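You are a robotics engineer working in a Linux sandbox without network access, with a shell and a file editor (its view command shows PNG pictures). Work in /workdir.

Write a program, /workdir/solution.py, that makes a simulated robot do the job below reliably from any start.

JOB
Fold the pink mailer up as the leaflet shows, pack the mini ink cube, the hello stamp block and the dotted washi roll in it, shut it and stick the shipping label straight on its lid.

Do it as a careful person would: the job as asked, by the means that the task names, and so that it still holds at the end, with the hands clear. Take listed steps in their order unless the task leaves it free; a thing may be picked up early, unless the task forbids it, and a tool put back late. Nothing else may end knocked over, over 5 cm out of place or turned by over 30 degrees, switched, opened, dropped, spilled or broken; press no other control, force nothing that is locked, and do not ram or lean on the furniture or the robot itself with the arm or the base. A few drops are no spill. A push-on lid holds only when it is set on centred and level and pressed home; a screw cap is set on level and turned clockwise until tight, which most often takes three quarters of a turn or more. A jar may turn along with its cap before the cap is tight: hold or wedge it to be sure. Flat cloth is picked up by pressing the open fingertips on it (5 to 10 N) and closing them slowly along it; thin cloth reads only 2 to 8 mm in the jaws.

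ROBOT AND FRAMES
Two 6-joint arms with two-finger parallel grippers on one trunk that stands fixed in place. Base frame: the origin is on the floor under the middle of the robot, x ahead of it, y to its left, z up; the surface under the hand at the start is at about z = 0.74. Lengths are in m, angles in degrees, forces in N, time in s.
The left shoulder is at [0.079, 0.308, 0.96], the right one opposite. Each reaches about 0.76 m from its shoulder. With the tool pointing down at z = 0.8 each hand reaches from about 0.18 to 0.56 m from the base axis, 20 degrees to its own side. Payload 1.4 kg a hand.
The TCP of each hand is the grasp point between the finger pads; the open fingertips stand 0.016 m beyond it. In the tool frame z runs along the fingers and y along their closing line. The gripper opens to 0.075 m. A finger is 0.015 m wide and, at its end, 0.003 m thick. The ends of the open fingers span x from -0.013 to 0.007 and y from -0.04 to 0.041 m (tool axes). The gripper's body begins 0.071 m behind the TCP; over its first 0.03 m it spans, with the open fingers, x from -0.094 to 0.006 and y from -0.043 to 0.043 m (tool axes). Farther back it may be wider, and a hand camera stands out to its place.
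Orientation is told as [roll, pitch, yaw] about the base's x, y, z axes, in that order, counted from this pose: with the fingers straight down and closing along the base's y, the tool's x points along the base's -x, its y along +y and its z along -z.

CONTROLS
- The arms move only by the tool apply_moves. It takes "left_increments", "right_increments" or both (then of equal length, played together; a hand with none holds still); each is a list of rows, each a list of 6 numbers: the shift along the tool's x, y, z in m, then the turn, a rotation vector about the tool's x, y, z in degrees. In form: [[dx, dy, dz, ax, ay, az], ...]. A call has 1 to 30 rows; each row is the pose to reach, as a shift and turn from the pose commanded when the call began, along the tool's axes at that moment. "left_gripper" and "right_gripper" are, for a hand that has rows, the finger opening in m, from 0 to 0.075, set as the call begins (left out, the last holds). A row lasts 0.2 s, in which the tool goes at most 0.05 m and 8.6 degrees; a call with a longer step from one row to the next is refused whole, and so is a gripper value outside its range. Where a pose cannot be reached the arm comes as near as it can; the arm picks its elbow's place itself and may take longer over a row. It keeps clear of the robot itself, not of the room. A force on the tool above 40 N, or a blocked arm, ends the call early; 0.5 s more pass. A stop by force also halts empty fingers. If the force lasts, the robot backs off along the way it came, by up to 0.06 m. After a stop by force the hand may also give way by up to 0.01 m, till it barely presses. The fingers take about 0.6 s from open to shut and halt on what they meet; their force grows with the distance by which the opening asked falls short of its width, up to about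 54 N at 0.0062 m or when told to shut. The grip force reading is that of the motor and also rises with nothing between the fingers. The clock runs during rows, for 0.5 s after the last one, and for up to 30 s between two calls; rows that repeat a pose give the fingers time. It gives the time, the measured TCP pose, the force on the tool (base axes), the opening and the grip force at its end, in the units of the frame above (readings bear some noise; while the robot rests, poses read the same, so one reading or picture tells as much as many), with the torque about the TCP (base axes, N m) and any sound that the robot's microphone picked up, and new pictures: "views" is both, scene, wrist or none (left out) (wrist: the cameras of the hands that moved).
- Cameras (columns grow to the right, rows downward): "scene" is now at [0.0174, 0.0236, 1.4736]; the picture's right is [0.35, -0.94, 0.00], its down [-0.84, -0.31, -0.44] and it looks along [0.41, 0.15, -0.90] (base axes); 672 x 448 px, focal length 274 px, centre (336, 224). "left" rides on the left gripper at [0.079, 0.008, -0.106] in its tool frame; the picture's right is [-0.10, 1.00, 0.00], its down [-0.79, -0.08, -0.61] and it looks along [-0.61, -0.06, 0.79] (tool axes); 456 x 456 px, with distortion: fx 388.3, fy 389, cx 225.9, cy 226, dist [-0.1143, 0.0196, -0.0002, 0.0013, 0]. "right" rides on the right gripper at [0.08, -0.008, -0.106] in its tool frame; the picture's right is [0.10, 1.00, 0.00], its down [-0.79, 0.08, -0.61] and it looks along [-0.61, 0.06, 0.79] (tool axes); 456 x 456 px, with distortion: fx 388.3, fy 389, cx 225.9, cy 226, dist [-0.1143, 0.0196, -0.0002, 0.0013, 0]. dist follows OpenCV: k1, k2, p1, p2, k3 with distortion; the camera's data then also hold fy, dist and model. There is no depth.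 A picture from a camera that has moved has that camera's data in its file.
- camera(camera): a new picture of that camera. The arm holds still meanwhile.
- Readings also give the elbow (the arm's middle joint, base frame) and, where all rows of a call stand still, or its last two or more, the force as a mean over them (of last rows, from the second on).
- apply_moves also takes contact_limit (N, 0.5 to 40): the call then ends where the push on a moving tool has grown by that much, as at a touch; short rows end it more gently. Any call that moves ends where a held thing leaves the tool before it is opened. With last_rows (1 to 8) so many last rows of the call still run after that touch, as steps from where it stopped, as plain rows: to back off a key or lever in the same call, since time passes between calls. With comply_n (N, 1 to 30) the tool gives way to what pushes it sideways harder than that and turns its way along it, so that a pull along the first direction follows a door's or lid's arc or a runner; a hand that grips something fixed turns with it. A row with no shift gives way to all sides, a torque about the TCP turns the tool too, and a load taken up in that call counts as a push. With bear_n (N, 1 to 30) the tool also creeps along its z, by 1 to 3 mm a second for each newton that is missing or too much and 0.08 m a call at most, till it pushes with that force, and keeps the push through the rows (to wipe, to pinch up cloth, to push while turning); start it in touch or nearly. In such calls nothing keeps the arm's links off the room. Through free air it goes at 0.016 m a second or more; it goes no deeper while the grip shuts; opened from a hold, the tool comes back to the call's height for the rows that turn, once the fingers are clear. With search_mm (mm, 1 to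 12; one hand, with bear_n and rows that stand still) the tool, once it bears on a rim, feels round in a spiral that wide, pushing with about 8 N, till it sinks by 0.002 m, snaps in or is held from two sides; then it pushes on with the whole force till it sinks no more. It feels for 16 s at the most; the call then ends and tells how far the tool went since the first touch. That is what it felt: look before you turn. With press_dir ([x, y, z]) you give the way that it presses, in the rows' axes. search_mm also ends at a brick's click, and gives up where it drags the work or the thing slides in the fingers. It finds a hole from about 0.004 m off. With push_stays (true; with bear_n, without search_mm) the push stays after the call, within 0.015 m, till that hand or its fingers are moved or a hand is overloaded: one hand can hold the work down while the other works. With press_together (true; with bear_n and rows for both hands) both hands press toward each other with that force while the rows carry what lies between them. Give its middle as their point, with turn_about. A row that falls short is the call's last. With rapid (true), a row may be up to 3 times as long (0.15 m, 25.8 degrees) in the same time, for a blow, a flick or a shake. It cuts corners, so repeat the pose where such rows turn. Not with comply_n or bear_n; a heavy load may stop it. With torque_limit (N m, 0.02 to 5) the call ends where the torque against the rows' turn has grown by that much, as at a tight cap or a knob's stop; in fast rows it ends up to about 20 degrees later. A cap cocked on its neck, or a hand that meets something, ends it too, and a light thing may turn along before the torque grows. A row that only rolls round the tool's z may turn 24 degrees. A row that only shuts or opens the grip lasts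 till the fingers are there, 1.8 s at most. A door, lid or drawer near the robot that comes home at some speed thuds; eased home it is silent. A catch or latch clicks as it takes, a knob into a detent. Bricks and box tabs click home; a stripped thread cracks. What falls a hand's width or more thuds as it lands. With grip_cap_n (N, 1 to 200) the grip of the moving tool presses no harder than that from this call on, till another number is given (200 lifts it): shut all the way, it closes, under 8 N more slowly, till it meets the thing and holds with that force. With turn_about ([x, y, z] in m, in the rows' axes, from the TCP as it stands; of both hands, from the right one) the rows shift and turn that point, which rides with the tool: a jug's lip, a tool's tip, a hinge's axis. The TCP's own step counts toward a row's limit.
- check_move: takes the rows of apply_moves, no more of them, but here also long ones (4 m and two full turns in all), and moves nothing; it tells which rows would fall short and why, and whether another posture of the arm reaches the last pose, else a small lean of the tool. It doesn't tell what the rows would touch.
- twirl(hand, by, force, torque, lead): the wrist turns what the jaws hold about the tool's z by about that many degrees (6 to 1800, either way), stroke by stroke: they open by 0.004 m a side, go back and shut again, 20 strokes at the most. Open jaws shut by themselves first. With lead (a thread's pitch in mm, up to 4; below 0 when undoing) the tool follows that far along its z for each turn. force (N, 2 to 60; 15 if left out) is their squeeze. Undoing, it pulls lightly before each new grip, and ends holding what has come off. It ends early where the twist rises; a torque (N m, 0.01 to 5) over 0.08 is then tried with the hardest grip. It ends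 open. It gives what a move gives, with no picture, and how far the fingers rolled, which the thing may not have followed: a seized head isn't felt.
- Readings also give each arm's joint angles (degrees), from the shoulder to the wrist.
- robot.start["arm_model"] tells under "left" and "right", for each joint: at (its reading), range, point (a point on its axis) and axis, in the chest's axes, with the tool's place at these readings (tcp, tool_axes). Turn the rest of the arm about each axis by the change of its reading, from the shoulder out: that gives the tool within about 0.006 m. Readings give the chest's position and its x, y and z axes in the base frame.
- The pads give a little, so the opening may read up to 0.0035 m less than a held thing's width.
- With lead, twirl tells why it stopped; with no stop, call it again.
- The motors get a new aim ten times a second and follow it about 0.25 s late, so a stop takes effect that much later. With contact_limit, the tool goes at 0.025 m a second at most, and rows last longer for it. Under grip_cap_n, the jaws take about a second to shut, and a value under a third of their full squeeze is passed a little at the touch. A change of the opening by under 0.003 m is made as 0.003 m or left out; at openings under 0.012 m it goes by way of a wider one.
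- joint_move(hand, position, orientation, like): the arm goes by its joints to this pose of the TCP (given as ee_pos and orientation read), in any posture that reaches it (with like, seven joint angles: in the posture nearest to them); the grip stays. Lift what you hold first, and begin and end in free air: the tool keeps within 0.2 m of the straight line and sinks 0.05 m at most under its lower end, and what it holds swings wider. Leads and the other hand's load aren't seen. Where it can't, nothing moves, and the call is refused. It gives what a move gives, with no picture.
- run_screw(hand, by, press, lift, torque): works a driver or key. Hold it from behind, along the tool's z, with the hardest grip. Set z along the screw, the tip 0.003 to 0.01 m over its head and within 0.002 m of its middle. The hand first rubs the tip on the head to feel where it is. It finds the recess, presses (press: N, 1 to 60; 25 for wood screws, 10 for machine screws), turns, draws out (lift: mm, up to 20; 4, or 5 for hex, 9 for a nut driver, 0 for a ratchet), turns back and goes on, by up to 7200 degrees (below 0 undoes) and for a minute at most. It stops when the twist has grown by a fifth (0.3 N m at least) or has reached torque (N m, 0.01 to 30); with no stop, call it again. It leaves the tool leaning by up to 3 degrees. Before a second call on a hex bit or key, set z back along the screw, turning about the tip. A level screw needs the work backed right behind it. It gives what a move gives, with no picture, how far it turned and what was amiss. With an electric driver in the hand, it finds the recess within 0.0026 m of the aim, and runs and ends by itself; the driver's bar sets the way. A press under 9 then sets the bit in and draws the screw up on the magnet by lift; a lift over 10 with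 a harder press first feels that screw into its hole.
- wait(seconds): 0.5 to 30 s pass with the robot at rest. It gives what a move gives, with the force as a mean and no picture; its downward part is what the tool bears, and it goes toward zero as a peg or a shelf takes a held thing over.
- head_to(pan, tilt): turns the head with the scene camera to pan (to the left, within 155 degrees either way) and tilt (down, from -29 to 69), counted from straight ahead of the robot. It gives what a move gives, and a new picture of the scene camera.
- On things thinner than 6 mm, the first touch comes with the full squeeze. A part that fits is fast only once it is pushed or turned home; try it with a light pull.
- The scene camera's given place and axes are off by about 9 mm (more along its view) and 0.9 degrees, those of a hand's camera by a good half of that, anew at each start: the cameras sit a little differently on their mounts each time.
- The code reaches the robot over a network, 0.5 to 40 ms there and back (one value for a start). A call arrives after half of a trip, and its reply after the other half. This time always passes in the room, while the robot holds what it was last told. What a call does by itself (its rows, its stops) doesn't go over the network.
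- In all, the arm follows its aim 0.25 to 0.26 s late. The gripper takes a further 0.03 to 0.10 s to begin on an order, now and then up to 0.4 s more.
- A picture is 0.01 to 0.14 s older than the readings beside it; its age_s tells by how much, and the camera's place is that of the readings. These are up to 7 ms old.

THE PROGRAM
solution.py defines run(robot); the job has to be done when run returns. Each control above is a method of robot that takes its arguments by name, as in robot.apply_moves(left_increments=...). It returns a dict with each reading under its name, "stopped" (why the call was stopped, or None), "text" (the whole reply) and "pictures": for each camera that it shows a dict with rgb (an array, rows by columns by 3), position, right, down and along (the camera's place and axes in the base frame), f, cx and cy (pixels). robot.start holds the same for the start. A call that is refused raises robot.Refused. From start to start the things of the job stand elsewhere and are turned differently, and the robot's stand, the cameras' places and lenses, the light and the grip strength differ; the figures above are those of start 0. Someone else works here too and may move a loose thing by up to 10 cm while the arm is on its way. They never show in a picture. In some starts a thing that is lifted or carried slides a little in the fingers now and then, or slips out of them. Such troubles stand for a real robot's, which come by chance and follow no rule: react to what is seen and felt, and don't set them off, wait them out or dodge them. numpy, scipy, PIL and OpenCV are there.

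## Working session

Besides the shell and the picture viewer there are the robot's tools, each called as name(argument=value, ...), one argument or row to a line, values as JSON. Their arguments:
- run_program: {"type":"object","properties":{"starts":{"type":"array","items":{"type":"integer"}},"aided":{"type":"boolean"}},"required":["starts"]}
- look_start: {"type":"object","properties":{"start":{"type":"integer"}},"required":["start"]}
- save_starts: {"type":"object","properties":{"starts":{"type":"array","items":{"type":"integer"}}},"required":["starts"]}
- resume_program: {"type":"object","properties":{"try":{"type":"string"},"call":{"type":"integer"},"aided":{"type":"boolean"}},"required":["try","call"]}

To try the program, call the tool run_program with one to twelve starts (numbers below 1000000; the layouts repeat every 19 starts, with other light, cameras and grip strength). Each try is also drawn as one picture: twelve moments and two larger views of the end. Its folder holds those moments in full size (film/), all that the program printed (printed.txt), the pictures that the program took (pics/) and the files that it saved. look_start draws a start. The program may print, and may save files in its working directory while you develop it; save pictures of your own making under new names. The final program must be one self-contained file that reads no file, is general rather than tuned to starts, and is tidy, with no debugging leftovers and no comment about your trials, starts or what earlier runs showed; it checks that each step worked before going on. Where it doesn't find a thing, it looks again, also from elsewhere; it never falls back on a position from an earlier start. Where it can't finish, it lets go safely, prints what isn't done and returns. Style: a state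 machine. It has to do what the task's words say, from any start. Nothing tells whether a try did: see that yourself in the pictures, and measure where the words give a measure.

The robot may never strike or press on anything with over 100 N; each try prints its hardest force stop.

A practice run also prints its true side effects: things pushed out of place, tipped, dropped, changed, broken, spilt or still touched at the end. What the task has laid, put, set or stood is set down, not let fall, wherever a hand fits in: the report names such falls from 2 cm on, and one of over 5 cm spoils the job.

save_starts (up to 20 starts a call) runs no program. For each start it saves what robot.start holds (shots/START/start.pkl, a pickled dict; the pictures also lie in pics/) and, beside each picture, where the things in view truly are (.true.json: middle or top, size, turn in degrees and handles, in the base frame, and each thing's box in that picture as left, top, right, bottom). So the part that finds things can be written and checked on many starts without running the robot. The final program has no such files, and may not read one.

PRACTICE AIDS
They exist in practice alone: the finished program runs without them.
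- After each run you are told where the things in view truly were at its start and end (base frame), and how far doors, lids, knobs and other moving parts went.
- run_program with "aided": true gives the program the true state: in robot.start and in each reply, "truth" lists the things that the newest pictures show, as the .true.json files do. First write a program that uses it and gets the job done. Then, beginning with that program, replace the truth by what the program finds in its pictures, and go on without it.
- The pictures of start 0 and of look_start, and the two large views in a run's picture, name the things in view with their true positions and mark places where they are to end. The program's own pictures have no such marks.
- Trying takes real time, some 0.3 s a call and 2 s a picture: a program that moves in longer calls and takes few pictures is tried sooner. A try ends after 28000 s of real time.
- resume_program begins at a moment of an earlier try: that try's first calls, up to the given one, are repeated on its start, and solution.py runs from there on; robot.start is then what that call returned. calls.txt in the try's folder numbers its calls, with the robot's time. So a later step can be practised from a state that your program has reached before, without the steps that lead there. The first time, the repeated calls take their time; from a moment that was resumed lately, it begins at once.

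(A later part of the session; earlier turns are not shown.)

View /workdir/tmp/m.png

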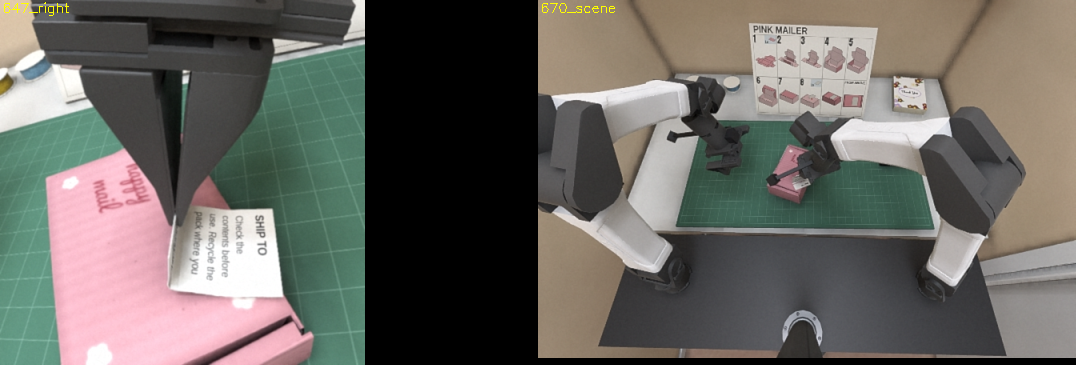

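```bash
cd /workdir && cp -r src old/src_075 && sed -n 1,246p src/40_tracker.py | sed -n '/^class Tracker/,$p'; cat dev/lg
```

```text
class Tracker:
    NAMES = list(PANELS)
    MOVED_BY = np.array([[crease in lineage(name) for crease in CREASES] for name in PANELS])

    def __init__(self):
        spread = (ARM_SPREAD + list(SLACK)) * 2 + [6, 6, 10, 0.8, 0.8, 0.8] + [0.01] * (6 + len(CREASES))
        self.state = np.zeros(len(spread))
        self.cover = np.diag(np.square(spread))
        for at in ARM_AT.values():
            self.state[at + 4] = -1.0
        self.edges, self.locked = [], set()

    # -- what is known

    @property
    def box(self):
        x = self.state[BOX_AT:BOX_AT + 6]
        return frame(x[:3], turn((x[3], x[4], 0)) @ turn(x[5] * EZ))

    @property
    def angles(self):
        return dict(zip(CREASES, self.state[CREASE_AT:]))

    def panels(self):
        return folded(self.box, self.angles)

    def errors(self, hand):
        return self.state[ARM_AT[hand]:ARM_AT[hand] + 17]

    def chain(self, hand, view):
        slack = self.state[ARM_AT[hand] + 23:ARM_AT[hand] + 29]
        return true_chain(hand, view.joints[hand] + slack, self.errors(hand), view.swings[hand])

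    def aim(self, view):
        """Gives the view its true pose; returns the camera's motion per unit of each unknown."""
        spin, slide = np.zeros((2, len(self.state), 3))

        def turns(index, axes, points):
            spin[index:index + len(axes)] = np.radians(axes)
            slide[index:index + len(axes)] = np.cross(points, np.radians(axes))

        if view.name == "scene":
            at, mount = SCENE_AT, view.given
        else:
            at, chain = ARM_AT[view.name], self.chain(view.name, view)
            slide[at:at + 3], slide[at + 12:at + 17] = np.eye(3), chain.ways
            turns(at + 3, np.eye(3), chain.points[0])
            turns(at + 6, chain.axes, chain.points)
            turns(at + 23, chain.axes, chain.points)
            at, mount = at + 17, chain.pose @ CAMERA_MOUNT[view.name]
        view.pose = mount @ frame(self.state[at:at + 3], turn(self.state[at + 3:at + 6]))
        slide[at:at + 3] = mount[:3, :3].T
        turns(at + 3, mount[:3, :3].T, view.pose[:3, 3])
        return spin, slide

    def robot_mask(self, view):
        lumps = [lump for hand in HANDS for lump in arm_lumps(hand, self.chain(hand, view), view.gaps[hand])]
        return view.mask_of(lumps + [lattice(*BASE_PLATE)], 2 if view.name == "scene" else 5)

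    # -- what may have changed

    def reset(self, index, value, spread):
        self.state[index] = value
        self.cover[index, :] = self.cover[:, index] = 0
        self.cover[index, index] = np.square(spread)

    def put_box(self, x, y, yaw, shift, twist):
        self.reset(BOX_AT + np.arange(6), (x, y, 0, 0, 0, yaw), (shift, shift, 0.01, 0.01, 0.01, twist))

    def loosen(self, shift, twist):
        index = np.arange(BOX_AT, len(self.state))
        bends = [0 if crease in self.locked else 3 if abs(angle) > 5 else 0.5 for crease, angle in self.angles.items()]
        self.cover[index, index] += np.square([shift, shift, 0, 0, 0, twist, *bends])

    def lock(self, angles):
        self.locked |= set(angles)
        for crease, angle in angles.items():
            self.expect(crease, angle, 0.6)

    def expect(self, crease, angle=None, spread=10.0):
        index = CREASE_AT + CREASES.index(crease)
        self.reset(index, self.state[index] if angle is None else angle, spread)

    # -- what the pictures add

    def evidence(self, view, tint="pink"):
        """1 where the picture shows the colour, -1 where it shows another, 0 where the robot is in the way."""
        return (2 * view.tinted(tint) - 1) * (1 - self.robot_mask(view))

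    def misfit(self, view):
        """The share of the mailer in sight that the picture does not show where it is believed to be."""
        seen = view.read(cv2.dilate(self.evidence(view), np.ones((3, 3))), card_points(self.panels()))
        return (seen < -0.5).sum() / max((np.abs(seen) > 0.5).sum(), 1)

    def find_box(self, view, guess, reach, twist):
        """Searches widely for where the mailer, folded as it is, covers the most pink."""
        points, image = card_points(folded(np.eye(4), self.angles))[::7], np.minimum(self.evidence(view), 0.5)
        for shift, angle, blur in ((16, 10, 3), (5, 3, 1.2), (1.5, 1, 0.8)):
            soft = cv2.GaussianBlur(image, (0, 0), blur)
            guess = best_plan(lambda plans: view.read(soft, spread_out(points, plans)).sum(axis=1),
                              guess, reach, shift, twist, angle)
            reach, twist = shift, angle
        self.put_box(*guess, 5, 3)

    def find_angle(self, views, crease):
        """Searches all of a crease's range for where its panels account best for the pictures' pink and edges."""
        moved = [name for name in PANELS if crease in lineage(name)]
        still = {name: pose for name, pose in self.panels().items() if name not in moved}
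        outlines = [place(pose, np.insert(PANELS[name].outline, 2, 1, axis=1)) for name, pose in still.items()]
        angles = np.arange(-14.0, 95.0, 2.0)
        trials = [folded(self.box, {**self.angles, crease: angle}) for angle in angles]
        score = -np.abs(angles - self.angles[crease]) / 400
        for view in views:
            evidence, light = self.evidence(view), np.log(view.colours(1.0)[..., 1] + 10)
            unexplained = np.minimum(evidence, 1.0 - view.mask_of(outlines, 1))
            score += view.read(unexplained, np.array([card_points(poses, moved) for poses in trials])).mean(axis=1)
            rim, eye = RIMS[crease], view.pose[:3, 3]
            for index, poses in enumerate(trials):
                face = CARD * (place(inverse(poses[crease]), eye)[2] > 0)
                inner, outer = (place(poses[crease], np.insert(rim[:, :2] + way * rim[:, 2:], 2, face, axis=1))
                                for way in (-2.5, 2.5))
                step = np.tanh(np.abs(view.read(light, inner) - view.read(light, outer)) / 0.15)
                shown = (view.read(evidence, inner) > 0.5) & (view.read(np.abs(evidence), outer) > 0.99)
                score[index] += (step * shown * (first_hit(still, eye, inner) > 0.99)).mean()
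        self.expect(crease, angles[score.argmax()], 3)

    def find_edges(self, view, images, reach):
        """Searches across each visible piece of rim for the step from card to what lies behind it."""
        red, tint, hidden = images
        poses, eye = self.panels(), view.pose[:3, 3]
        parts = []
        for number, (name, pose) in enumerate(poses.items()):
            rim = RIMS[name]
            face = CARD if place(inverse(pose), eye)[2] > 0 else 0.0
            local = np.c_[rim[:, :2], np.full(len(rim), face)]
            points = place(pose, local)
            parts.append((np.full(len(rim), number), local, points, rim[:, 2:] @ pose[:3, :2].T,
                          np.tile(pose[:3, 2], (len(rim), 1))))
        panel, local, points, outward, facing = (np.concatenate(part) for part in zip(*parts))
        pixels = view.project(points)
        along = unit(view.project(points + np.cross(facing, outward)) - pixels)
        normal = np.c_[along[:, 1], -along[:, 0]]
        normal *= np.sign(((view.project(points + outward) - pixels) * normal).sum(axis=1))[:, None]
        square = np.abs((unit(points - eye) * facing).sum(axis=1))
        keep = np.flatnonzero(view.inside(pixels, 5) & (square > 0.1) & (sample(hidden, pixels, 0) == 0))
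        if len(keep):
            beside = eye + view.rays(pixels[keep] + 3 * normal[keep])
            keep = keep[np.isinf(first_hit(poses, eye, beside))]
        panel, local, pixels, normal = panel[keep], local[keep], pixels[keep], normal[keep]

        steps = np.arange(-reach - 4, reach + 4.1, 0.5)
        line = pixels[:, None] + steps[None, :, None] * normal[:, None]
        light, colour, blocked = sample(red, line), sample(tint, line), sample(hidden, line, 0)
        drop = (light[:, 6:-10] - light[:, 10:-6]) / (light[:, :-16] + 20)
        plausible = (colour[:, :-16] > 0.05) & (colour[:, 16:] < -0.08) & (blocked[:, 8:-8] == 0)
        score = drop * plausible * np.exp(-0.5 * (steps[8:-8] / reach) ** 2)
        score[:, [0, -1]] = 0
        rows, best = np.arange(len(score)), np.clip(score.argmax(axis=1), 1, score.shape[1] - 2)
        before, peak, after = (drop[rows, best + k] for k in (-1, 0, 1))
        offset = steps[8:-8][best] + 0.25 * np.clip((before - after) / np.minimum(before - 2 * peak + after, -1e-5), -2, 2)
        return Edges(view, panel, local, normal, pixels + offset[:, None] * normal, score[rows, best] > 0.08,
                     np.abs(colour[:, -1]) > 0.09)

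    def rows_for(self, view, points, normal, target):
        """Misses along the normals in pixels, and their slopes for motions of the camera and of the points."""
        spin, slide = self.aim(view)
        pixels = view.project(points)
        slope = np.stack([((view.project(points + 0.1 * e) - pixels) * normal).sum(axis=1) / 0.1 for e in np.eye(3)], 1)
        moment = np.cross(points, slope)
        return ((target - pixels) * normal).sum(axis=1), -(slope @ slide.T + moment @ spin.T), slope, moment

    def edge_rows(self, edges):
        poses = self.panels()
        stack = np.array(list(poses.values()))[edges.panel]
        points = np.einsum("nij,nj->ni", stack[:, :3, :3], edges.local) + stack[:, :3, 3]
        edges.miss, rows, slope, moment = self.rows_for(edges.view, points, edges.normal, edges.target)
        axes = np.radians([EX, EY, EZ] + [poses[name][:3, :3] @ PANELS[name].axis for name in CREASES])
        pivots = [self.box[:3, 3]] * 3 + [place(poses[name], PANELS[name].pivot) for name in CREASES]
        rows[:, BOX_AT:BOX_AT + 3] = slope
        rows[:, BOX_AT + 3:] = moment @ axes.T + slope @ np.cross(pivots, axes).T
        rows[:, CREASE_AT:] *= self.MOVED_BY[edges.panel]
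        return rows

    def update(self, views, reaches=(20, 12, 7, 4, 3)):
        """Fits all unknowns to the pictures, searching ever nearer to where the edges are expected."""
        for at in ARM_AT.values():
            self.reset(at + 23 + np.arange(6), 0, SLACK)
        before, firmness = self.state.copy(), np.linalg.inv(self.cover)
        images = [(view.colours(0.7)[..., 0], redness(view.colours(1.0))) for view in views]
        for reach in reaches:
            self.edges = []
            for view, image in zip(views, images):
                self.aim(view)
                span = max(3, reach // 3) if view.name == "scene" else reach
                self.edges.append(self.find_edges(view, (*image, self.robot_mask(view)), span))
            for _ in range(3):
                weight, pull = firmness.copy(), firmness @ (before - self.state)
                for edges in self.edges:
                    if len(edges.miss):
                        rows = self.edge_rows(edges)
                        noise = max(0.6, reach / (15 if edges.view.name == "scene" else 5))
                        trust = 1 / (8 * (noise ** 2 + edges.miss ** 2))
                        weight += rows.T @ (rows * trust[:, None])
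                        pull += rows.T @ (trust * edges.miss)
                self.state += np.linalg.solve(weight, pull)
        self.cover = np.linalg.inv(weight)
        for view in views:
            self.aim(view)

    def fit_fingertips(self, view, pixels):
        """Ties a hand's camera to its fingers."""
        before, firmness = self.state.copy(), np.linalg.inv(self.cover)
        at = ARM_AT[view.name] + 17
        for _ in range(3):
            points = np.repeat(place(self.chain(view.name, view).pose, FINGERTIP_CORNERS), 2, axis=0)
            miss, rows, _, _ = self.rows_for(view, points, np.tile(np.eye(2), (2, 1)), np.repeat(pixels, 2, axis=0))
            rows[:, :at] = rows[:, at + 6:] = 0
            weight = firmness + rows.T @ rows / 0.6 ** 2
            self.state += np.linalg.solve(weight, firmness @ (before - self.state) + rows.T @ miss / 0.6 ** 2)
        self.cover = np.linalg.inv(weight)

    def agreement(self):
        """The share of the rim in sight that the last pictures showed in its place."""
        shown = sum((np.abs(edges.miss) < (1.2 if edges.view.name == "scene" else 3)).sum() for edges in self.edges)
        return shown / max(sum(edges.expected for edges in self.edges), 20)


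#!/bin/bash
# lg [RUN] [FROM TO] : log lines of calls FROM..TO;  without a range: states and troubles
d=$( [ -n "$1" ] && ls -d /workdir/runs/$(printf %03d $((10#$1)))_* || /workdir/dev/last )
if [ -z "$2" ]; then grep -E '^(==|!!)|Error' $d/log.txt | sed -E 's/^== //; s/ (left|right) f0//; s/ t=([0-9]+)[.0-9]*//' | tr '\n' ';' | cut -c1-1500; echo; tail -1 $d/log.txt | cut -c1-330
else awk -v a=$2 -v b=${3:-99999} '{ if (match($0,/^\[[0-9]+\]/)) n=substr($0,2,RLENGTH-2)+0; if (n>=a && n<=b) print }' $d/log.txt | grep -E "${G:-.}" | cut -c1-${W:-200}; fi
```

```bash
cd /workdir && dev/py - <<'E'
from ed import *
redef("def roll_side_wall(", '''def roll_side_wall(hand):
    """Leads the inner wall down over the ears while the outer finger keeps the outer wall up."""
    hand.body.clicked = False
    for top, inner, gap, reach, tilt, lift in ((74, 18, 43, 31, 20, -2), (80, 35, 39, 31, 10, -3), (85, 52, 35, 33, 1, -3),
                                               (90, 62, 31, 36, -2, -2), (90, 70, 25, 37, -3, -1), (90, 84, 15, 37, 0, 1.5)):
        hand.go(at_side_flap(on_side_flap(89, top, inner, reach), tilt, gap), push=(0, 0.5, lift), gap=gap, grip_cap_n=35)
        require(hand.astray() < 16, "the inner wall does not go down")


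def click_side_wall(hand):
    """Squeezes the doubled wall, which brings its tab over the slot, and cants the fingers, which drags it down."""
    def pose(tilt, depth):
        gap = 9 + depth * abs(sin(tilt))
        return at_side_flap((75, 55 - depth * cos(tilt) + gap * sin(tilt)), tilt, gap)

    hand.holds = "pinch"
    for depth, force in ((36, 9), (39, 14), (42, 5)):
        if not hand.body.clicked:
            hand.go(pose(1, depth), gap=17)
            hand.pinch(35)
            hand.go(*(pose(tilt, depth) for tilt in range(0, -12, -1)), push=(0, 0.5, -6), gap=0, grip_cap_n=force)
    hand.let_go()
    hand.by(0, 0, 20)


def press_side_wall(hand):
    press_on(hand, "wall top", stance((-5, 82, 57), 90, (7, 90), at=(6, 0, 0)), 24, 22)
    hand.let_go()
''')
redef("def hold_wall_top(", '''def hold_wall_top(hand):
    press_on(hand, "wall top", stance((10, 79, 56.5), 190, (31, 90)), 0, 12, inward=0.15)


def hold_label(hand):
    spot = (LABEL_PLACE + 25 * EX) * (1, SIDE[hand.name], 1)
    poses = [stance(spot, camera_side, (lean, 90)) for camera_side in (90, 135, 180) for lean in (8, 15, 28, 40)]
    press_on(hand, "label", max(poses, key=hand.room_at), 0, 14)
''')
redef("def press_on(", '''def press_on(hand, part, pose, gap, force, inward=0.0):
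    if hand.holds != part:
        hand.approach(shifted(pose, 22 * EZ), gap)
        hand.go(shifted(pose, 8 * EZ), speed=40)
        hand.settle()
        hand.holds = part
        for push in (2, force):
            hand.go(pose, speed=20, push=-push * vec(0, inward, 1))
        require(hand.astray() < 12, f"the fingers do not stay on the {part}")
''')
sub('''((0, 48, 0, 0), (2, 55, 40, 20), (5, 65, 100, 70), (7, 80, 130, 130), (7, 98, 120, 150),
                                (15, 98, 170, 150), (25, 98, 170, 150), (35, 100, 170, 150), (45, 104, 170, 150),
                                (50, 108, 170, 155), (56, 108, 170, 160), (62, 108, 170, 160), (68, 108, 170, 160),
                                (74, 105, 170, 150)):''','''((0, 48, 0, 0), (2, 55, 40, 20), (5, 65, 100, 60), (7, 80, 130, 105), (7, 98, 130, 120),
                                (15, 102, 170, 115), (25, 106, 180, 110), (35, 110, 190, 105), (45, 114, 200, 105),
                                (56, 115, 200, 105), (62, 115, 200, 105), (68, 113, 200, 105), (74, 108, 200, 95)):''')
sub('''        roll_side_wall(hand)
        shape''','''        roll_side_wall(hand)
        click_side_wall(hand)
        shape''')
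sub('''        require(hand.angle("outer") > 80, "the side wall did not lock")
        self.tracker.lock({f"{hand.name} {crease}": angle for crease, angle in LOCKED_SIDE.items()})
        self.tracker.lock({"front": 89.5, "back": 89.5})
''','''        require(hand.angle("outer") > 80, "the side wall did not lock")
        self.tracker.lock({f"{hand.name} {crease}": angle for crease, angle in LOCKED_SIDE.items()})
        self.tracker.lock({"front": 89.5, "back": 89.5})
        if not self.body.clicked:
            press_side_wall(hand)
''')
sub('''    def travel(self, pose, gap=0):
        self.let_go()''','''    def room_at(self, pose):
        """How clear of its limits and of the other arm the shut hand is in a pose."""
        q, spare = self.body.joints_for(self.name, self.world(pose))
        return min(2 * spare, self.room.room_at(self.name, [q], 0, self.room.other_arm(self.name)))

    def travel(self, pose, gap=0):
        self.let_go()''')
redef("    def obstacles(", '''    def other_arm(self, hand):
        other = OTHER[hand]
        return skin(arm_lumps(other, self.body.chain(other, self.body.joints(other)), self.body.gap(other))[:-3], 20)

    def obstacles(self, hand, but=None):
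        """Points on everything except one thing and the hand's own arm."""
        things = [thing.points() for thing in (*self.items, self.label) if thing.pose is not None and thing is not but]
        return np.vstack([self.fixed, card_points(self.tracker.panels()), self.other_arm(hand), *things])
''')
sub('''    def stand_by(self):''','''    def back_off(self):
        """Draws the hand out from wherever a failed step has left it."""
        self.let_go()
        self.go(self.local(self.body.pose(self.name)))
        if norm(card_points(self.tracker.panels()) - self.body.pose(self.name)[:3, 3]).min() < 25:
            self.go(self.here() @ frame(-45 * EZ), speed=40)
        self.body.arms[self.name].in_step = False

    def stand_by(self):''')
redef("    def lay_label(", '''    def lay_label(self):
        body, name, style = self.body, self.worker.name, self.label_style
        body.move(name, self.tracker.box @ laying(style, 53, 50), speed=80)
        require(not self.room.sees(self.room.label, body.view("scene")), "the label has stayed on its feeder")
        for up in (16, 5):
            self.room.look()
            body.move(name, self.tracker.box @ laying(style, 53, up), speed=40)
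            body.settle(name)
        body.move(name, *(self.tracker.box @ laying(style, slope) for slope in (48, 35, 20, 10)), speed=30)
        return "leave_label"

    def leave_label(self):
        """The label sticks to the lower finger, so it is held down while that is drawn away."""
        body, name, style, box = self.body, self.worker.name, self.label_style, self.tracker.box
        hold_label(self.helper)
        body.move(name, box @ laying(style, 10, gap=10), gap=10)
        body.move(name, *(box @ laying(style, 10, *way, 10) for way in ((-2, 22), (0, 55), (25, 55))), speed=20)
        require(self.worker.astray() < 8, "the label does not come off the finger")
        body.arms[name].in_step = False
        self.worker.stand_by()
        self.swap_roles()
        return "press_label"
''')
redef("    def finish(", '''    def finish(self):
        self.park()
        self.room.look([])
        label = Thing("label on the lid", "white", (75, 50, LABEL_PLACE[2] - CARD), 180)
        self.room.search(label)
        x, y, yaw = plan_of(inverse(self.tracker.box @ frame(LABEL_PLACE)) @ label.pose)
        require(np.hypot(x, y) < 14 and abs(wrap(yaw, 180)) < 7, "the label is not straight in its place")
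        print("The mailer is folded, packed, shut and labelled.")
''')
sub('''        hand.by(0, 0, 40)
        self.room.look()
        return "finish"''','''        hand.by(0, 0, 40)
        return "finish"''')
sub('''    def __init__(self, name, tint, size, symmetry):
        self.name, self.tint, self.symmetry = name, tint, symmetry''','''    def __init__(self, name, tint, size, symmetry, ground=("green", "pink")):
        self.name, self.tint, self.symmetry, self.ground = name, tint, symmetry, ground''')
sub('''        around = cv2.blur(view.read(view.tinted("black") if self.tint == "white" else
                                    view.tinted("green") + view.tinted("pink"), points), (60, 60))''','''        around = cv2.blur(view.read(sum(map(view.tinted, self.ground)), points), (60, 60))''')
sub('''(75, 50, 75), 180)''','''(75, 50, 75), 180, ground=["black"])''')
sub('''# the hand that holds an item, and the item''','''# the hand that holds an item, the item, and the pose in which it was taken''')
sub("room.load = hand, item\n","room.load = hand, item, pose\n")
sub("    hand, item = room.load\n","    hand, item, _ = room.load\n")
sub("    (hand, item), body = room.load, room.body","    (hand, item, _), body = room.load, room.body")
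sub('''        require(abs(room.body.gap(hand) - 2 * item.half[1]) < 6, f"the {item.name} is not in the fingers")
''','''        require(is_held(room), f"the {item.name} is not in the fingers")


def is_held(room):
    hand, item, _ = room.load
    return abs(room.body.gap(hand) - 2 * item.half[1]) < 6
''')
sub('''def put_aside(''','''def put_back(room):
    """Returns the item to where it was taken, if it is still in the fingers."""
    hand, _, home = room.load
    if is_held(room):
        here = room.body.pose(hand)
        height = max(here[2, 3], 85 if apart(here, home)[0] > 60 else 0, home[2, 3] + 4)
        carry(room, *(shifted(pose, (height - pose[2, 3]) * EZ) for pose in (here, home)), shifted(home, 4 * EZ))
        put_down(room, 40 * EZ)
    else:
        room.load = None
        room.body.grip(hand, min(room.body.gap(hand) + 10, OPEN))
        room.body.move(hand, shifted(room.body.goal(hand), 40 * EZ))


def put_aside(''')
redef("    def recover(", '''    def recover(self):
        """Frees the hands. A front wall that nothing else holds up yet is kept for the next try."""
        if self.room.load:
            put_back(self.room)
        if self.state not in ("lay_label", "leave_label"):
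            self.worker.back_off()
        if self.state == "side_wall" and self.helper.holds == "pinch":
            pinch_wall(self.helper)
        else:
            self.helper.back_off()
''')
redef("    def step(", '''    def step(self):
        try:
            if self.failures:
                self.recover()
            self.state, self.failures = getattr(self, self.state)(), 0
        except Trouble as trouble:
            print(f"{self.state}: {trouble}")
            self.failures += 1
            if self.failures == self.TRIES:
                self.state = None
''')
sub("(25, 6), 45","(23, 6), 45")
E
dev/py dev/build.py dev from=71:208 fail=1
```

```text
(no output)
```

resume_program(
  try="071_start1",
  call=208,
  aided=true,
)

```text
start 1: the program ran to its end; ended at 470 s after 110 calls; force stops 0; side effects: km box front is still touched; km box right inner is still touched; picture: runs/075_start1/film.png
truly, at the start (base frame, m): pink mailer middle [0.352, 0.001, 0.75], turned -89.0 degrees; mini ink cube middle [0.571, 0.204, 0.758], turned 100.0 degrees; pink mailer inside top [0.356, 0.001, 0.752], turned -89.0 degrees; hello stamp block middle [0.514, 0.273, 0.758], turned 81.0 degrees; dotted washi roll middle [0.395, 0.386, 0.757], turned 137.0 degrees; shipping label middle [0.446, -0.313, 0.824], turned -89.0 degrees; pink mailer right front ear middle [0.277, -0.102, 0.75], turned to -0.0 degrees (shut 90.0, open 0.0); pink mailer front wall middle [0.274, 0.0, 0.75], turned to 0.0 degrees (shut 90.0, open 0.0); pink mailer right outer wall middle [0.353, -0.109, 0.75], turned to 0.0 degrees (shut 90.0, open 0.0); pink mailer right wall top middle [0.354, -0.139, 0.75], turned to -0.0 degrees (shut 90.0, open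 0.0); pink mailer right inner wall middle [0.354, -0.168, 0.75], turned to -0.0 degrees (shut 90.0, open 0.0); pink mailer right back ear middle [0.43, -0.1, 0.75], turned to 0.0 degrees (shut 90.0, open 0.0); pink mailer left front ear middle [0.274, 0.102, 0.75], turned to -0.0 degrees (shut 90.0, open 0.0); pink mailer back wall middle [0.43, 0.002, 0.75], turned to -0.0 degrees (shut 90.0, open 0.0); green project mat middle [0.427, 0.002, 0.744], turned -89.0 degrees; pink mailer left inner wall middle [0.35, 0.17, 0.75], turned to -0.0 degrees (shut 90.0, open 0.0)
truly, at the end (base frame, m): pink mailer middle [0.357, 0.002, 0.75], turned -90.0 degrees; mini ink cube middle [0.593, 0.261, 0.758], turned 90.0 degrees; pink mailer inside top [0.361, 0.002, 0.752], turned -90.0 degrees; hello stamp block middle [0.514, 0.273, 0.758], turned 81.0 degrees; dotted washi roll middle [0.395, 0.386, 0.757], turned 137.0 degrees; shipping label middle [0.447, -0.313, 0.824], turned -89.0 degrees; pink mailer right wall top middle [0.356, -0.081, 0.806], turned to 46.2 degrees (shut 90.0, open 0.0); pink mailer right inner wall middle [0.356, -0.057, 0.794], turned to 79.3 degrees (shut 90.0, open 0.0); pink mailer right front ear middle [0.327, -0.077, 0.776], turned to 91.1 degrees (shut 90.0, open 0.0); pink mailer right outer wall middle [0.356, -0.082, 0.777], turned to 87.8 degrees (shut 90.0, open 0.0); pink mailer front wall middle [0.305, 0.002, 0.777], turned to 89.4 degrees (shut 90.0, open 0.0); pink mailer left wall top middle [0.357, 0.082, 0.804], turned to 80.6 degrees (shut 90.0, open 0.0); pink mailer left inner wall middle [0.357, 0.078, 0.779], turned to 98.5 degrees (shut 90.0, open 0.0); pink mailer left outer wall middle [0.357, 0.085, 0.777],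 turned to 89.5 degrees (shut 90.0, open 0.0); pink mailer right back ear middle [0.387, -0.069, 0.775], turned to 113.9 degrees (shut 90.0, open 0.0); pink mailer right lid wing middle [0.407, -0.09, 0.854], turned to 2.3 degrees (shut 90.0, open 0.0)
truly, parts that move: pink mailer right front ear turns from 90 (shut) to 0 (open) degrees: -0 at the start, -0 to 153.6 on the way, 91.1 at the end; pink mailer front wall turns from 90 (shut) to 0 (open) degrees: 0 at the start, 0 to 89.5 on the way, 89.4 at the end; pink mailer right outer wall turns from 90 (shut) to 0 (open) degrees: 0 at the start, 0 to 87.8 on the way, 87.8 at the end; pink mailer right wall top turns from 90 (shut) to 0 (open) degrees: -0 at the start, -0.2 to 94.9 on the way, 46.2 at the end; pink mailer right inner wall turns from 90 (shut) to 0 (open) degrees: -0 at the start, -0 to 79.3 on the way, 79.3 at the end; pink mailer right back ear turns from 90 (shut) to 0 (open) degrees: 0 at the start, -9.8 to 157.4 on the way, 113.9 at the end; pink mailer left front ear turns from 90 (shut) to 0 (open) degrees: -0 at the start, -0 to 90.6 on the way, 89.4 at the end; pink mailer back wall turns from 90 (shut) to 0 (open) degrees: -0 at the start, -0 to 89.5 on the way, 88.6 at the end
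side_wall: the inner wall does not go down
```

```bash
cd /workdir && dev/lg; G="roll_|click|press_side" W=150 dev/lg 75 200 400 | sed 's/side_wall\///; s/_side_wall//'
```

```text
208 side_wall;253 change_sides;258 other_ears;290 side_wall;!! side_wall: the inner wall does not go down;317 END side_wall;

[318] end  front:89 back:93 lo:90 lt:81 li:98 ro:88 rt:46 ri:79 rfe:91 rbe:114 rw:2 :T357,2,0 teal:593,261,9,90 tan:514,273,9,81 purple:395,386,8,137 white:447,-313,75,-89
[237] roll l[-21 75 49] e[1.3 6.7 -3 ] F[-0 -0 -1] g43.7 lo:80 lt:94 li:10
[238] roll l[-21 68 48] e[1.5 -1.3 4.2] F[1 -0 -6] g39.5 back:89 lo:88 lt:90 li:16 lbe:110
[239] roll l[-22 71 33] e[0.5 -1 -1.8] F[-0 1 -1] g35.3 back:90 lt:91 li:48 lfe:90 lbe:90
[240] roll l[-22 71 27] e[0.2 -3.5 0 ] F[0 1 -2] g30.8 back:89 lo:89 lt:98 li:50 lfe:89 lbe:89
[241] roll l[-22 74 25] e[0.4 -1.7 1.8] F[0 1 -2] g24.8 lo:90 lt:99 li:58 lfe:90 lbe:90
[243] roll l[-22 78 25] e[0.1 -1.4 5.1] F[1 -0 -2] g15.0 back:87 lo:89 lt:76 li:95 ro:1
[244] click l[-21 77 23] e[1.3 -3.6 1.9] F[0 0 -1] g17.1 lt:74 li:96 lfe:89 lbe:89
[245] click_pinch l[-21 80 23] e[1.5 -1.2 1.9] F[-0 -0 -1] g8.8 lo:90 lt:70 li:110 lfe:90 lbe:90 :T355,1,0 z1 t0
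  call 246 apply_moves {'heard': 'click'}
[246] click l[-21 82 23] e[1.6 -1.8 2 ] F[0 1 -7] g12.9 lt:81 li:100 :T355,1,0
[247] click_let_go l[-21 82 23] e[1.4 -1.4 2.1] F[0 0 -1] g12.9 teal:593,261,9,90
[248] click_let_go l[-21 82 23] e[1.9 -1.1 2.2] F[0 0 -1] g30.1 li:99 lfe:89 lbe:89
[249] click_let_go l[-21 85 66] e[1.3 1.4 0.3] F[-0 -0 0] g30.1 back:89
[250] click l[-22 85 85] e[0.7 1.4 -0.1] F[-0 -0 0] g30.1 
[314] roll r[-21 -77 51] e[1.6 -8.3 -1.6] F[0 1 -3] g43.7 rt:95 ri:11 rbe:96
[315] roll r[-21 -69 47] e[1.8 -0.3 3.9] F[1 0 -6] g38.8 back:93 ro:82 rt:77 ri:37 rbe:116
[316] roll r[-21 -67 46] e[1.9 4.3 11.5] F[2 0 -10] g35.3 ro:87 rt:54 ri:67 rbe:117
[317] roll r[-21 -68 45] e[1.7 6.8 18.3] F[4 0 -14] g32.9 front:89 ro:88 rt:46 ri:79 rbe:114 rw:2
```

```bash
cd /workdir && G="raise_side|curl" W=130 dev/lg 75 200 400 | sed 's/side_wall\///; s/_side_wall//; s/_side_flap//' | awk 'NR>9' | grep -E "raise|lt:|rt:"; G="look" W=260 dev/lg 75 286 296
```

```text
[226] curl l[-24 155 56] e[-1.7 1.1 -0 ] F[0 -2 -1] g0.0 back:87 lt:62 li:14
[227] curl l[-22 205 39] e[-0.4 1.7 -1.1] F[-0 -0 1] g0.0 back:86 lo:1 lt:28 li:1
[232] raise l[-23 202 11] e[-1.1 1.2 -1.2] F[0 -0 1] g0.0 
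[233] raise l[-21 121 75] e[1.6 1.1 -0.2] F[-0 -2 -0] g0.0 back:87 lo:34 lt:62 li:10
[234] raise l[-21 114 77] e[1.1 0.8 -0.9] F[-1 -1 -0] g15.7 lo:44 lt:66
[235] raise l[-22 107 75] e[0.1 1.6 -1 ] F[-0 -1 -1] g32.9 lo:54 lt:69
[236] raise l[-21 78 56] e[1.6 0.5 -1.2] F[-1 0 -0] g49.7 lo:81 lt:81 li:9
[298] curl r[-26 -194 11] e[-3.6 0.7 -2 ] F[0 4 1] g0.0 ro:3 rt:3 ri:3
[299] curl r[-26 -203 15] e[-3.6 -1.3 -0.2] F[0 0 0] g0.0 ro:0 rt:1 ri:1
[303] curl r[-24 -153 55] e[-2.4 0.6 -1.1] F[0 2 -1] g0.0 back:91 rt:62 ri:14
[304] curl r[-23 -204 39] e[-0.8 -1.1 -0.7] F[-0 0 0] g0.0 back:89 ro:0 rt:28 ri:1
[309] raise r[-23 -202 11] e[-1.5 -0.8 -1.4] F[0 0 1] g0.0 
[310] raise r[-20 -120 75] e[2.7 -0.6 -0 ] F[-1 1 -0] g0.0 front:90 back:91 ro:33 rt:61 ri:9
[311] raise r[-21 -115 77] e[1.5 -1.6 -0.5] F[-1 2 -1] g15.7 ro:42 rt:64 ri:10
[312] raise r[-21 -107 75] e[1.6 -1.6 -0.4] F[-0 2 -1] g32.9 ro:52 rt:67
[313] raise r[-21 -80 56] e[1.9 -3 -1.3] F[-0 1 -1] g49.7 ro:74 rt:86 ri:9
[290] look lrs box [355.5   0.7  -0.6] T357,1,0 agr 0.91 34/131/225 front=89(89) back=89(89) lid=-1 lo=90(90) lt=81(81) li=98(98) lfe=89 lbe=90(89) lw=1~2 ri=1~2(0) rfe=94~3(91) rbe=95~5 rw=1
[293] look rs box [356.1   1.3  -1. ] T357,1,0 agr 0.97 77/269 front=89(89) back=89(89) lid=-1 lo=90(90) lt=81(81) li=98(98) lfe=89 lbe=90 lw=1~2(0) ri=1~2(0) rfe=94~4(91) rbe=95~6 rw=1
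```

```bash
cd /workdir && dev/py - <<'E'
from ed import *
redef("def roll_side_wall(", '''def roll_side_wall(hand):
    """The outer finger stands the outer wall right up, and only then the inner one leads the rest down over the ears."""
    hand.body.clicked = False
    for top, inner, gap, reach, tilt, *push in (
            (62, 12, 40, 31, 28, -2, -0.5), (76, 16, 40, 31, 20, -1.2, -2), (80, 35, 36, 31, 10, -0.3, -3),
            (85, 52, 34, 33, 1, 0.5, -3), (90, 62, 30, 36, -2, 0.5, -2), (90, 70, 25, 37, -3, 0.5, -1),
            (90, 84, 15, 37, 0, 0.5, 1.5)):
        hand.go(at_side_flap(on_side_flap(89, top, inner, reach), tilt, gap), push=(0, *push), gap=gap, grip_cap_n=35)
        require(hand.miss()[2] < 11, "the inner wall does not go down")
''')
sub("((70, 62, 13), (78, 66, 13), (84, 72, 13))","((70, 62, 13), (78, 66, 13))")
sub("np.interp(outer, (0, 10, 40, 80), (6, 10, 10, 22))","np.interp(outer, (0, 10, 40, 78), (6, 10, 10, 25))")
redef("    def astray(", '''    def miss(self):
        """By how much the fingertips are off where they were sent."""
        return (self.local(self.body.pose(self.name)) - self.here())[:3, 3]
''')
sub("hand.astray() < 12","norm(hand.miss()) < 12")
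sub("self.worker.astray() < 8","norm(self.worker.miss()) < 8")
E
dev/py dev/build.py dev from=75:290 fail=1
```

```text
(no output)
```

resume_program(
  try="075_start1",
  call=290,
  aided=true,
)

```text
start 1: the program ran to its end; ended at 806 s after 247 calls; force stops 0; side effects: none; picture: runs/076_start1/film.png
truly, at the start (base frame, m): pink mailer middle [0.352, 0.001, 0.75], turned -89.0 degrees; mini ink cube middle [0.571, 0.204, 0.758], turned 100.0 degrees; pink mailer inside top [0.356, 0.001, 0.752], turned -89.0 degrees; hello stamp block middle [0.514, 0.273, 0.758], turned 81.0 degrees; dotted washi roll middle [0.395, 0.386, 0.757], turned 137.0 degrees; shipping label middle [0.446, -0.313, 0.824], turned -89.0 degrees; pink mailer right front ear middle [0.277, -0.102, 0.75], turned to -0.0 degrees (shut 90.0, open 0.0); pink mailer front wall middle [0.274, 0.0, 0.75], turned to 0.0 degrees (shut 90.0, open 0.0); pink mailer right outer wall middle [0.353, -0.109, 0.75], turned to 0.0 degrees (shut 90.0, open 0.0); pink mailer right wall top middle [0.354, -0.139, 0.75], turned to -0.0 degrees (shut 90.0, open 0.0); pink mailer right inner wall middle [0.354, -0.168, 0.75], turned to -0.0 degrees (shut 90.0, open 0.0); pink mailer right back ear middle [0.43, -0.1, 0.75], turned to 0.0 degrees (shut 90.0, open 0.0); pink mailer left front ear middle [0.274, 0.102, 0.75], turned to -0.0 degrees (shut 90.0, open 0.0); pink mailer back wall middle [0.43, 0.002, 0.75], turned to -0.0 degrees (shut 90.0, open 0.0); green project mat middle [0.427, 0.002, 0.744], turned -89.0 degrees; pink mailer left inner wall middle [0.35, 0.17, 0.75], turned to -0.0 degrees (shut 90.0, open 0.0)
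truly, at the end (base frame, m): shipping label middle [0.447, -0.313, 0.824], turned -89.0 degrees; label feeder middle [0.492, -0.312, 0.786], turned -89.0 degrees; pink mailer left wall top middle [0.364, 0.083, 0.804], turned to 80.6 degrees (shut 90.0, open 0.0); pink mailer left inner wall middle [0.364, 0.079, 0.779], turned to 98.5 degrees (shut 90.0, open 0.0); pink mailer right wall top middle [0.366, -0.078, 0.804], turned to 82.1 degrees (shut 90.0, open 0.0); pink mailer lid middle [0.366, 0.002, 0.801], turned to 91.5 degrees (shut 90.0, open 0.0); pink mailer right outer wall middle [0.366, -0.081, 0.777], turned to 89.5 degrees (shut 90.0, open 0.0); pink mailer right inner wall middle [0.366, -0.074, 0.779], turned to 97.0 degrees (shut 90.0, open 0.0); pink mailer right front ear middle [0.336, -0.078, 0.776], turned to 89.4 degrees (shut 90.0, open 0.0); pink mailer tuck flap middle [0.316, 0.002, 0.776], turned to 88.0 degrees (shut 90.0, open 0.0); pink mailer front wall middle [0.313, 0.002, 0.777], turned to 89.3 degrees (shut 90.0, open 0.0); pink mailer back wall middle [0.416, 0.003, 0.777], turned to 91.1 degrees (shut 90.0, open 0.0); green project mat middle [0.427, 0.002, 0.744], turned -89.0 degrees; wrapped notelet pack middle [0.78, -0.411, 0.755], turned -97.0 degrees
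truly, parts that move: pink mailer right front ear turns from 90 (shut) to 0 (open) degrees: -0 at the start, -0 to 153.6 on the way, 89.4 at the end; pink mailer front wall turns from 90 (shut) to 0 (open) degrees: 0 at the start, 0 to 90 on the way, 89.3 at the end; pink mailer right outer wall turns from 90 (shut) to 0 (open) degrees: 0 at the start, 0 to 90.6 on the way, 89.5 at the end; pink mailer right wall top turns from 90 (shut) to 0 (open) degrees: -0 at the start, -0.2 to 99.4 on the way, 82.1 at the end; pink mailer right inner wall turns from 90 (shut) to 0 (open) degrees: -0 at the start, -0 to 109.8 on the way, 97 at the end; pink mailer right back ear turns from 90 (shut) to 0 (open) degrees: 0 at the start, -9.8 to 157.4 on the way, 89.8 at the end; pink mailer left front ear turns from 90 (shut) to 0 (open) degrees: -0 at the start, -0 to 90.6 on the way, 89.4 at the end; pink mailer back wall turns from 90 (shut) to 0 (open) degrees: -0 at the start, -0 to 91.1 on the way, 91.1 at the end
take_label: the label is not on its feeder
```

```bash
cd /workdir && dev/lg; G="roll_|click|press_side" W=150 dev/lg 76 200 400 | sed 's/side_wall\///; s/_side_wall//' | grep -v let_go
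```

```text
290 side_wall;333 pack;366 pack;397 pack;428 pack;433 wing;453 wing;478 tuck_flap;494 shut;529 take_label;!! take_label: the label is not on its feeder;536 END take_label;

[537] end  front:89 back:91 lid:92 flap:88 lt:81 li:98 ro:90 rt:82 ri:97 rfe:89 white:447,-313,75,-89
[314] roll r[-21 -66 64] e[1.8 3 3.1] F[0 2 -1] g39.9 ro:90 rt:61 ri:5 rfe:92
[315] roll r[-20 -64 55] e[2.5 2.7 2.6] F[-0 1 -2] g39.9 rt:77 ri:8
[316] roll r[-20 -67 44] e[2.5 0.6 0.8] F[-0 0 -3] g36.0 rt:99 ri:12 rbe:93
[317] roll r[-21 -66 37] e[1.7 5.3 2.3] F[0 -1 -4] g32.9 ri:30
[318] roll r[-20 -67 29] e[2.2 6.7 2.7] F[0 -1 -3] g30.1 ri:44 rfe:91
[319] roll r[-20 -70 27] e[2.6 5.3 3.8] F[1 -1 -3] g25.2 front:90 ri:54 rbe:92
[320] roll r[-20 -75 28] e[2.8 4.5 7.5] F[1 -0 -3] g15.4 front:89 rt:78 ri:90 rbe:91
[321] click r[-20 -75 27] e[2.9 6.1 5.7] F[1 -0 -3] g16.1 front:90 ro:89 rt:81 ri:86 rfe:89 rbe:89
[322] click_pinch r[-20 -75 27] e[2.8 6.2 6 ] F[1 -0 -3] g13.6 ro:90 rt:73 ri:97 rfe:90 rbe:90
[323] click r[-20 -75 25] e[2.7 8 4.9] F[1 -2 -9] g17.8 ro:91 rt:72 ri:98 rfe:94 rbe:94
[324] click r[-19 -75 24] e[3.5 6.3 5.9] F[1 -0 -3] g17.1 ro:89 ri:96 rfe:89 rbe:89
[325] click_pinch r[-19 -77 24] e[3.4 3.9 5.7] F[1 0 -3] g8.8 ro:90 rt:70 ri:110 rfe:90 rbe:90
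  call 326 apply_moves {'heard': 'click'}
[326] click r[-19 -78 23] e[3 5.5 5.4] F[1 -1 -9] g12.6 rt:82 ri:98 :T357,3,0
[330] click r[-23 -84 80] e[-0.1 -0.1 -2.5] F[-1 0 1] g29.7 
```

```bash
cd /workdir && W=170 dev/lg 76 496 537 | grep -v "travel\|settle" | cut -c1-175; dev/py dev/mont.py 2 0.9 $(ls runs/076_start1/pics/*right.png | tail -1) runs/074_start1/pics/620_right.png
```

```text
[502] look rs box [364.    2.8   0.6] T365,2,1 agr 0.72 106/552 front=90(90) back=89(89) lid=-2(-1) flap=50~4(44) lo=90 lt=81 li=98 lfe=89 lbe=89 lw=92~5(93) ro=89(90) rt
[503] hold_wall_top/press_on r[10 -80 65] e[-0.3 -0.9 0.4] F[-0 1 -1] g0.0 
[507] hold_wall_top/press_on r[8 -79 57] e[-1.9 -0 0.3] F[0 0 -2] g0.0 
[508] hold_wall_top/press_on r[8 -79 56] e[-1.7 0.4 -0.6] F[0 1 -12] g0.0 rfe:90
[512] look ls box [363.9   2.9   0.2] T365,2,1 agr 0.67 140/518 front=90(88) back=89(89) lid=-2(-1) flap=50~4(44) lo=90 lt=81 li=98 lfe=89 lbe=89 lw=95~6(93) ro=89(90) rt
[513] shut/steer_lid l[53 -5 194] e[-1.2 0.4 -2.4] F[0 0 1] g36.4 rbe:90
[517] shut/steer_lid l[-34 -6 66] e[-1.5 -1 -2.3] F[3 1 -1] g36.7 back:91 lid:76 flap:102 tan:348,-29,12,179
[518] shut/steer_lid l[-37 -4 69] e[-1.1 1.3 -2.3] F[-0 0 -2] g36.4 lid:78 flap:99 :T365,2,0 purple:393,8,11,138
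[519] shut/steer_lid l[-40 -2 65] e[3.1 3.8 -4 ] F[-1 1 -0] g52.5 :T365,2,1
[520] shut/steer_lid l[-42 -1 58] e[3.1 4 -2.3] F[-1 0 -3] g52.5 lid:83 flap:96
[521] shut/steer_lid l[-43 -2 49] e[3.1 3.8 -3 ] F[-1 0 -2] g52.5 front:89 lid:92 flap:88
[522] shut/steer_lid l[-42 -2 48] e[3.5 3.6 -3.3] F[-1 1 -5] g52.5 back:92
[523] shut/steer_lid l[-42 -1 48] e[4 4.7 -3.7] F[-2 1 -11] g52.8 
[525] shut/steer_lid l[-43 -1 48] e[2.8 4.1 -4 ] F[-1 1 3] g52.5 :T365,2,0
[526] shut/steer_lid l[-44 -4 91] e[1.5 1 -0.5] F[-0 -0 0] g52.5 :T365,2,1
[529] look lrs box [362.7   2.6  -0.1] T365,2,1 agr 0.70 125/137/133 front=90(89) back=89(91) lid=95~3(92) flap=90~4(88) lo=90(90) lt=81(81) li=98(98) lfe=89 lbe=89 lw=95
== 529 take_label left f0 t=792.0
[530] take_label/let_go r[10 -78 57] e[-1.9 0.8 0.3] F[0 -1 0] g0.0 back:91 lo:90
[531] take_label/let_go r[8 -79 73] e[-3.8 -0.4 -3.1] F[0 -1 1] g0.0 rfe:89
[536] find white r NOT FOUND (array([ 447., -313.,   75.]), -89.0, 0)
!! take_label: the label is not on its feeder
== 536 END take_label t=804.7
[537] end  front:89 back:91 lid:92 flap:88 lt:81 li:98 ro:90 rt:82 ri:97 rfe:89 white:447,-313,75,-89
(410, 820, 3)
```

View /workdir/tmp/m.png

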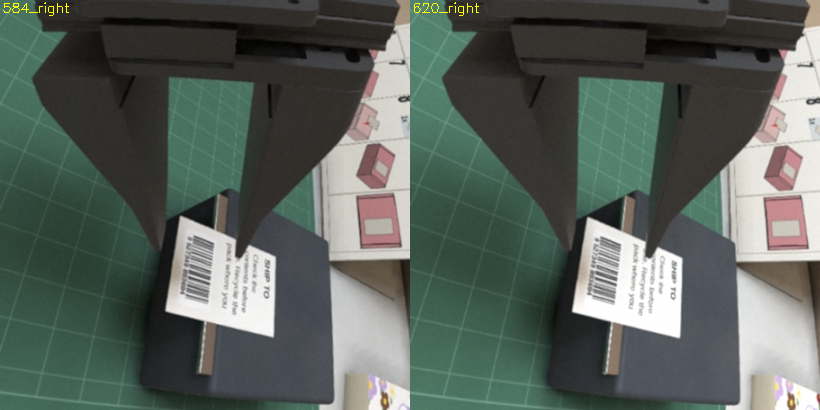

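```bash
cd /workdir && cat > dev/ft.py <<'E'
# ft.py RUN CALL tint : why a thing is (not) found
from mv import *
r,c,t=sys.argv[1:4]; d=rundir(r); D=pickle.load(open(f'{d}/f{int(c):04d}{t}.pkl','rb')); v=unplain(D['view']); hid,mat=D['a'][:2]
class Fk: tracker=None
R=Room(Fk); th=[x for x in (R.label,*R.items) if x.tint==t][0]; sp=th.spot(v,hid,mat,0); builtins.print('spot',sp,th.find(v,*D['a']),th.pose is not None and plan_of(th.pose))
im=v.rgb[...,::-1].copy(); a=im.copy(); a[hid>0]//=2; a[v.tinted(t)>0]=(0,0,255)
if th.pose is not None:
    for p in v.project(place(th.pose,th.outline(0,th.height))): cv2.circle(im,tuple(p.round().astype(int).tolist()),1,(0,255,255),-1)
cv2.imwrite('/workdir/tmp/m.png',np.hstack([im,a]))
E
head -20 dev/mv.py; dev/py dev/ft.py 76 536 white; cp tmp/m.png tmp/a.png; dev/py dev/mont.py 4 0.7 runs/076_start1/o0512l.jpg runs/076_start1/o0512s.jpg runs/076_start1/o0529s.jpg runs/076_start1/o0529l.jpg
```

```text
"""mv.py RUN FROM TO [x,y,z] : a tool point's place per move"""
import sys,glob,pickle
from lib import *
def moves(d):
    f=open(d+'/moves.pkl','rb')
    while True:
        try: yield pickle.load(f)
        except EOFError: return
def rundir(r): return glob.glob('/workdir/runs/%03d_*'%int(r))[0]
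def tracker_at(d,n):
    fs=sorted(glob.glob(d+'/u*.pkl')); fs=[f for f in fs if int(f[-8:-4])<=n] or fs[:1]
    return unplain(pickle.load(open(fs[-1],'rb'))['post'])
if __name__=='__main__':
    d=rundir(sys.argv[1]); at=vec(*map(float,sys.argv[4].split(','))) if len(sys.argv)>4 else vec(0,0,0)
    for n,w,h,a,q,wf in moves(d):
        if int(sys.argv[2])<=n<=int(sys.argv[3]):
            a=unplain(a); tr=tracker_at(d,n); B=inverse(tr.box); tq=(a.goal+a.give()-q)/JOINT_GIVE
            P=true_chain(h,q-JOINT_FLEX*tq,tr.errors(h),a.heading[0]).pose; Gp=true_chain(h,a.goal,tr.errors(h)).pose
            print(n,w,h,place(B@P,at),place(B@Gp,at),'dq',(q-a.goal).round(2),'hd',a.heading,wf)
(319, 1276, 3)Traceback (most recent call last):
  File "/workdir/dev/ft.py", line 5, in <module>
    R=Room(Fk); th=[x for x in (R.label,*R.items) if x.tint==t][0]; sp=th.spot(v,hid,mat,0); builtins.print('spot',sp,th.find(v,*D['a']),th.pose is not None and plan_of(th.pose))
                                                                                             ^^^^^^^^
NameError: name 'builtins' is not defined. Did you forget to import 'builtins'?
```

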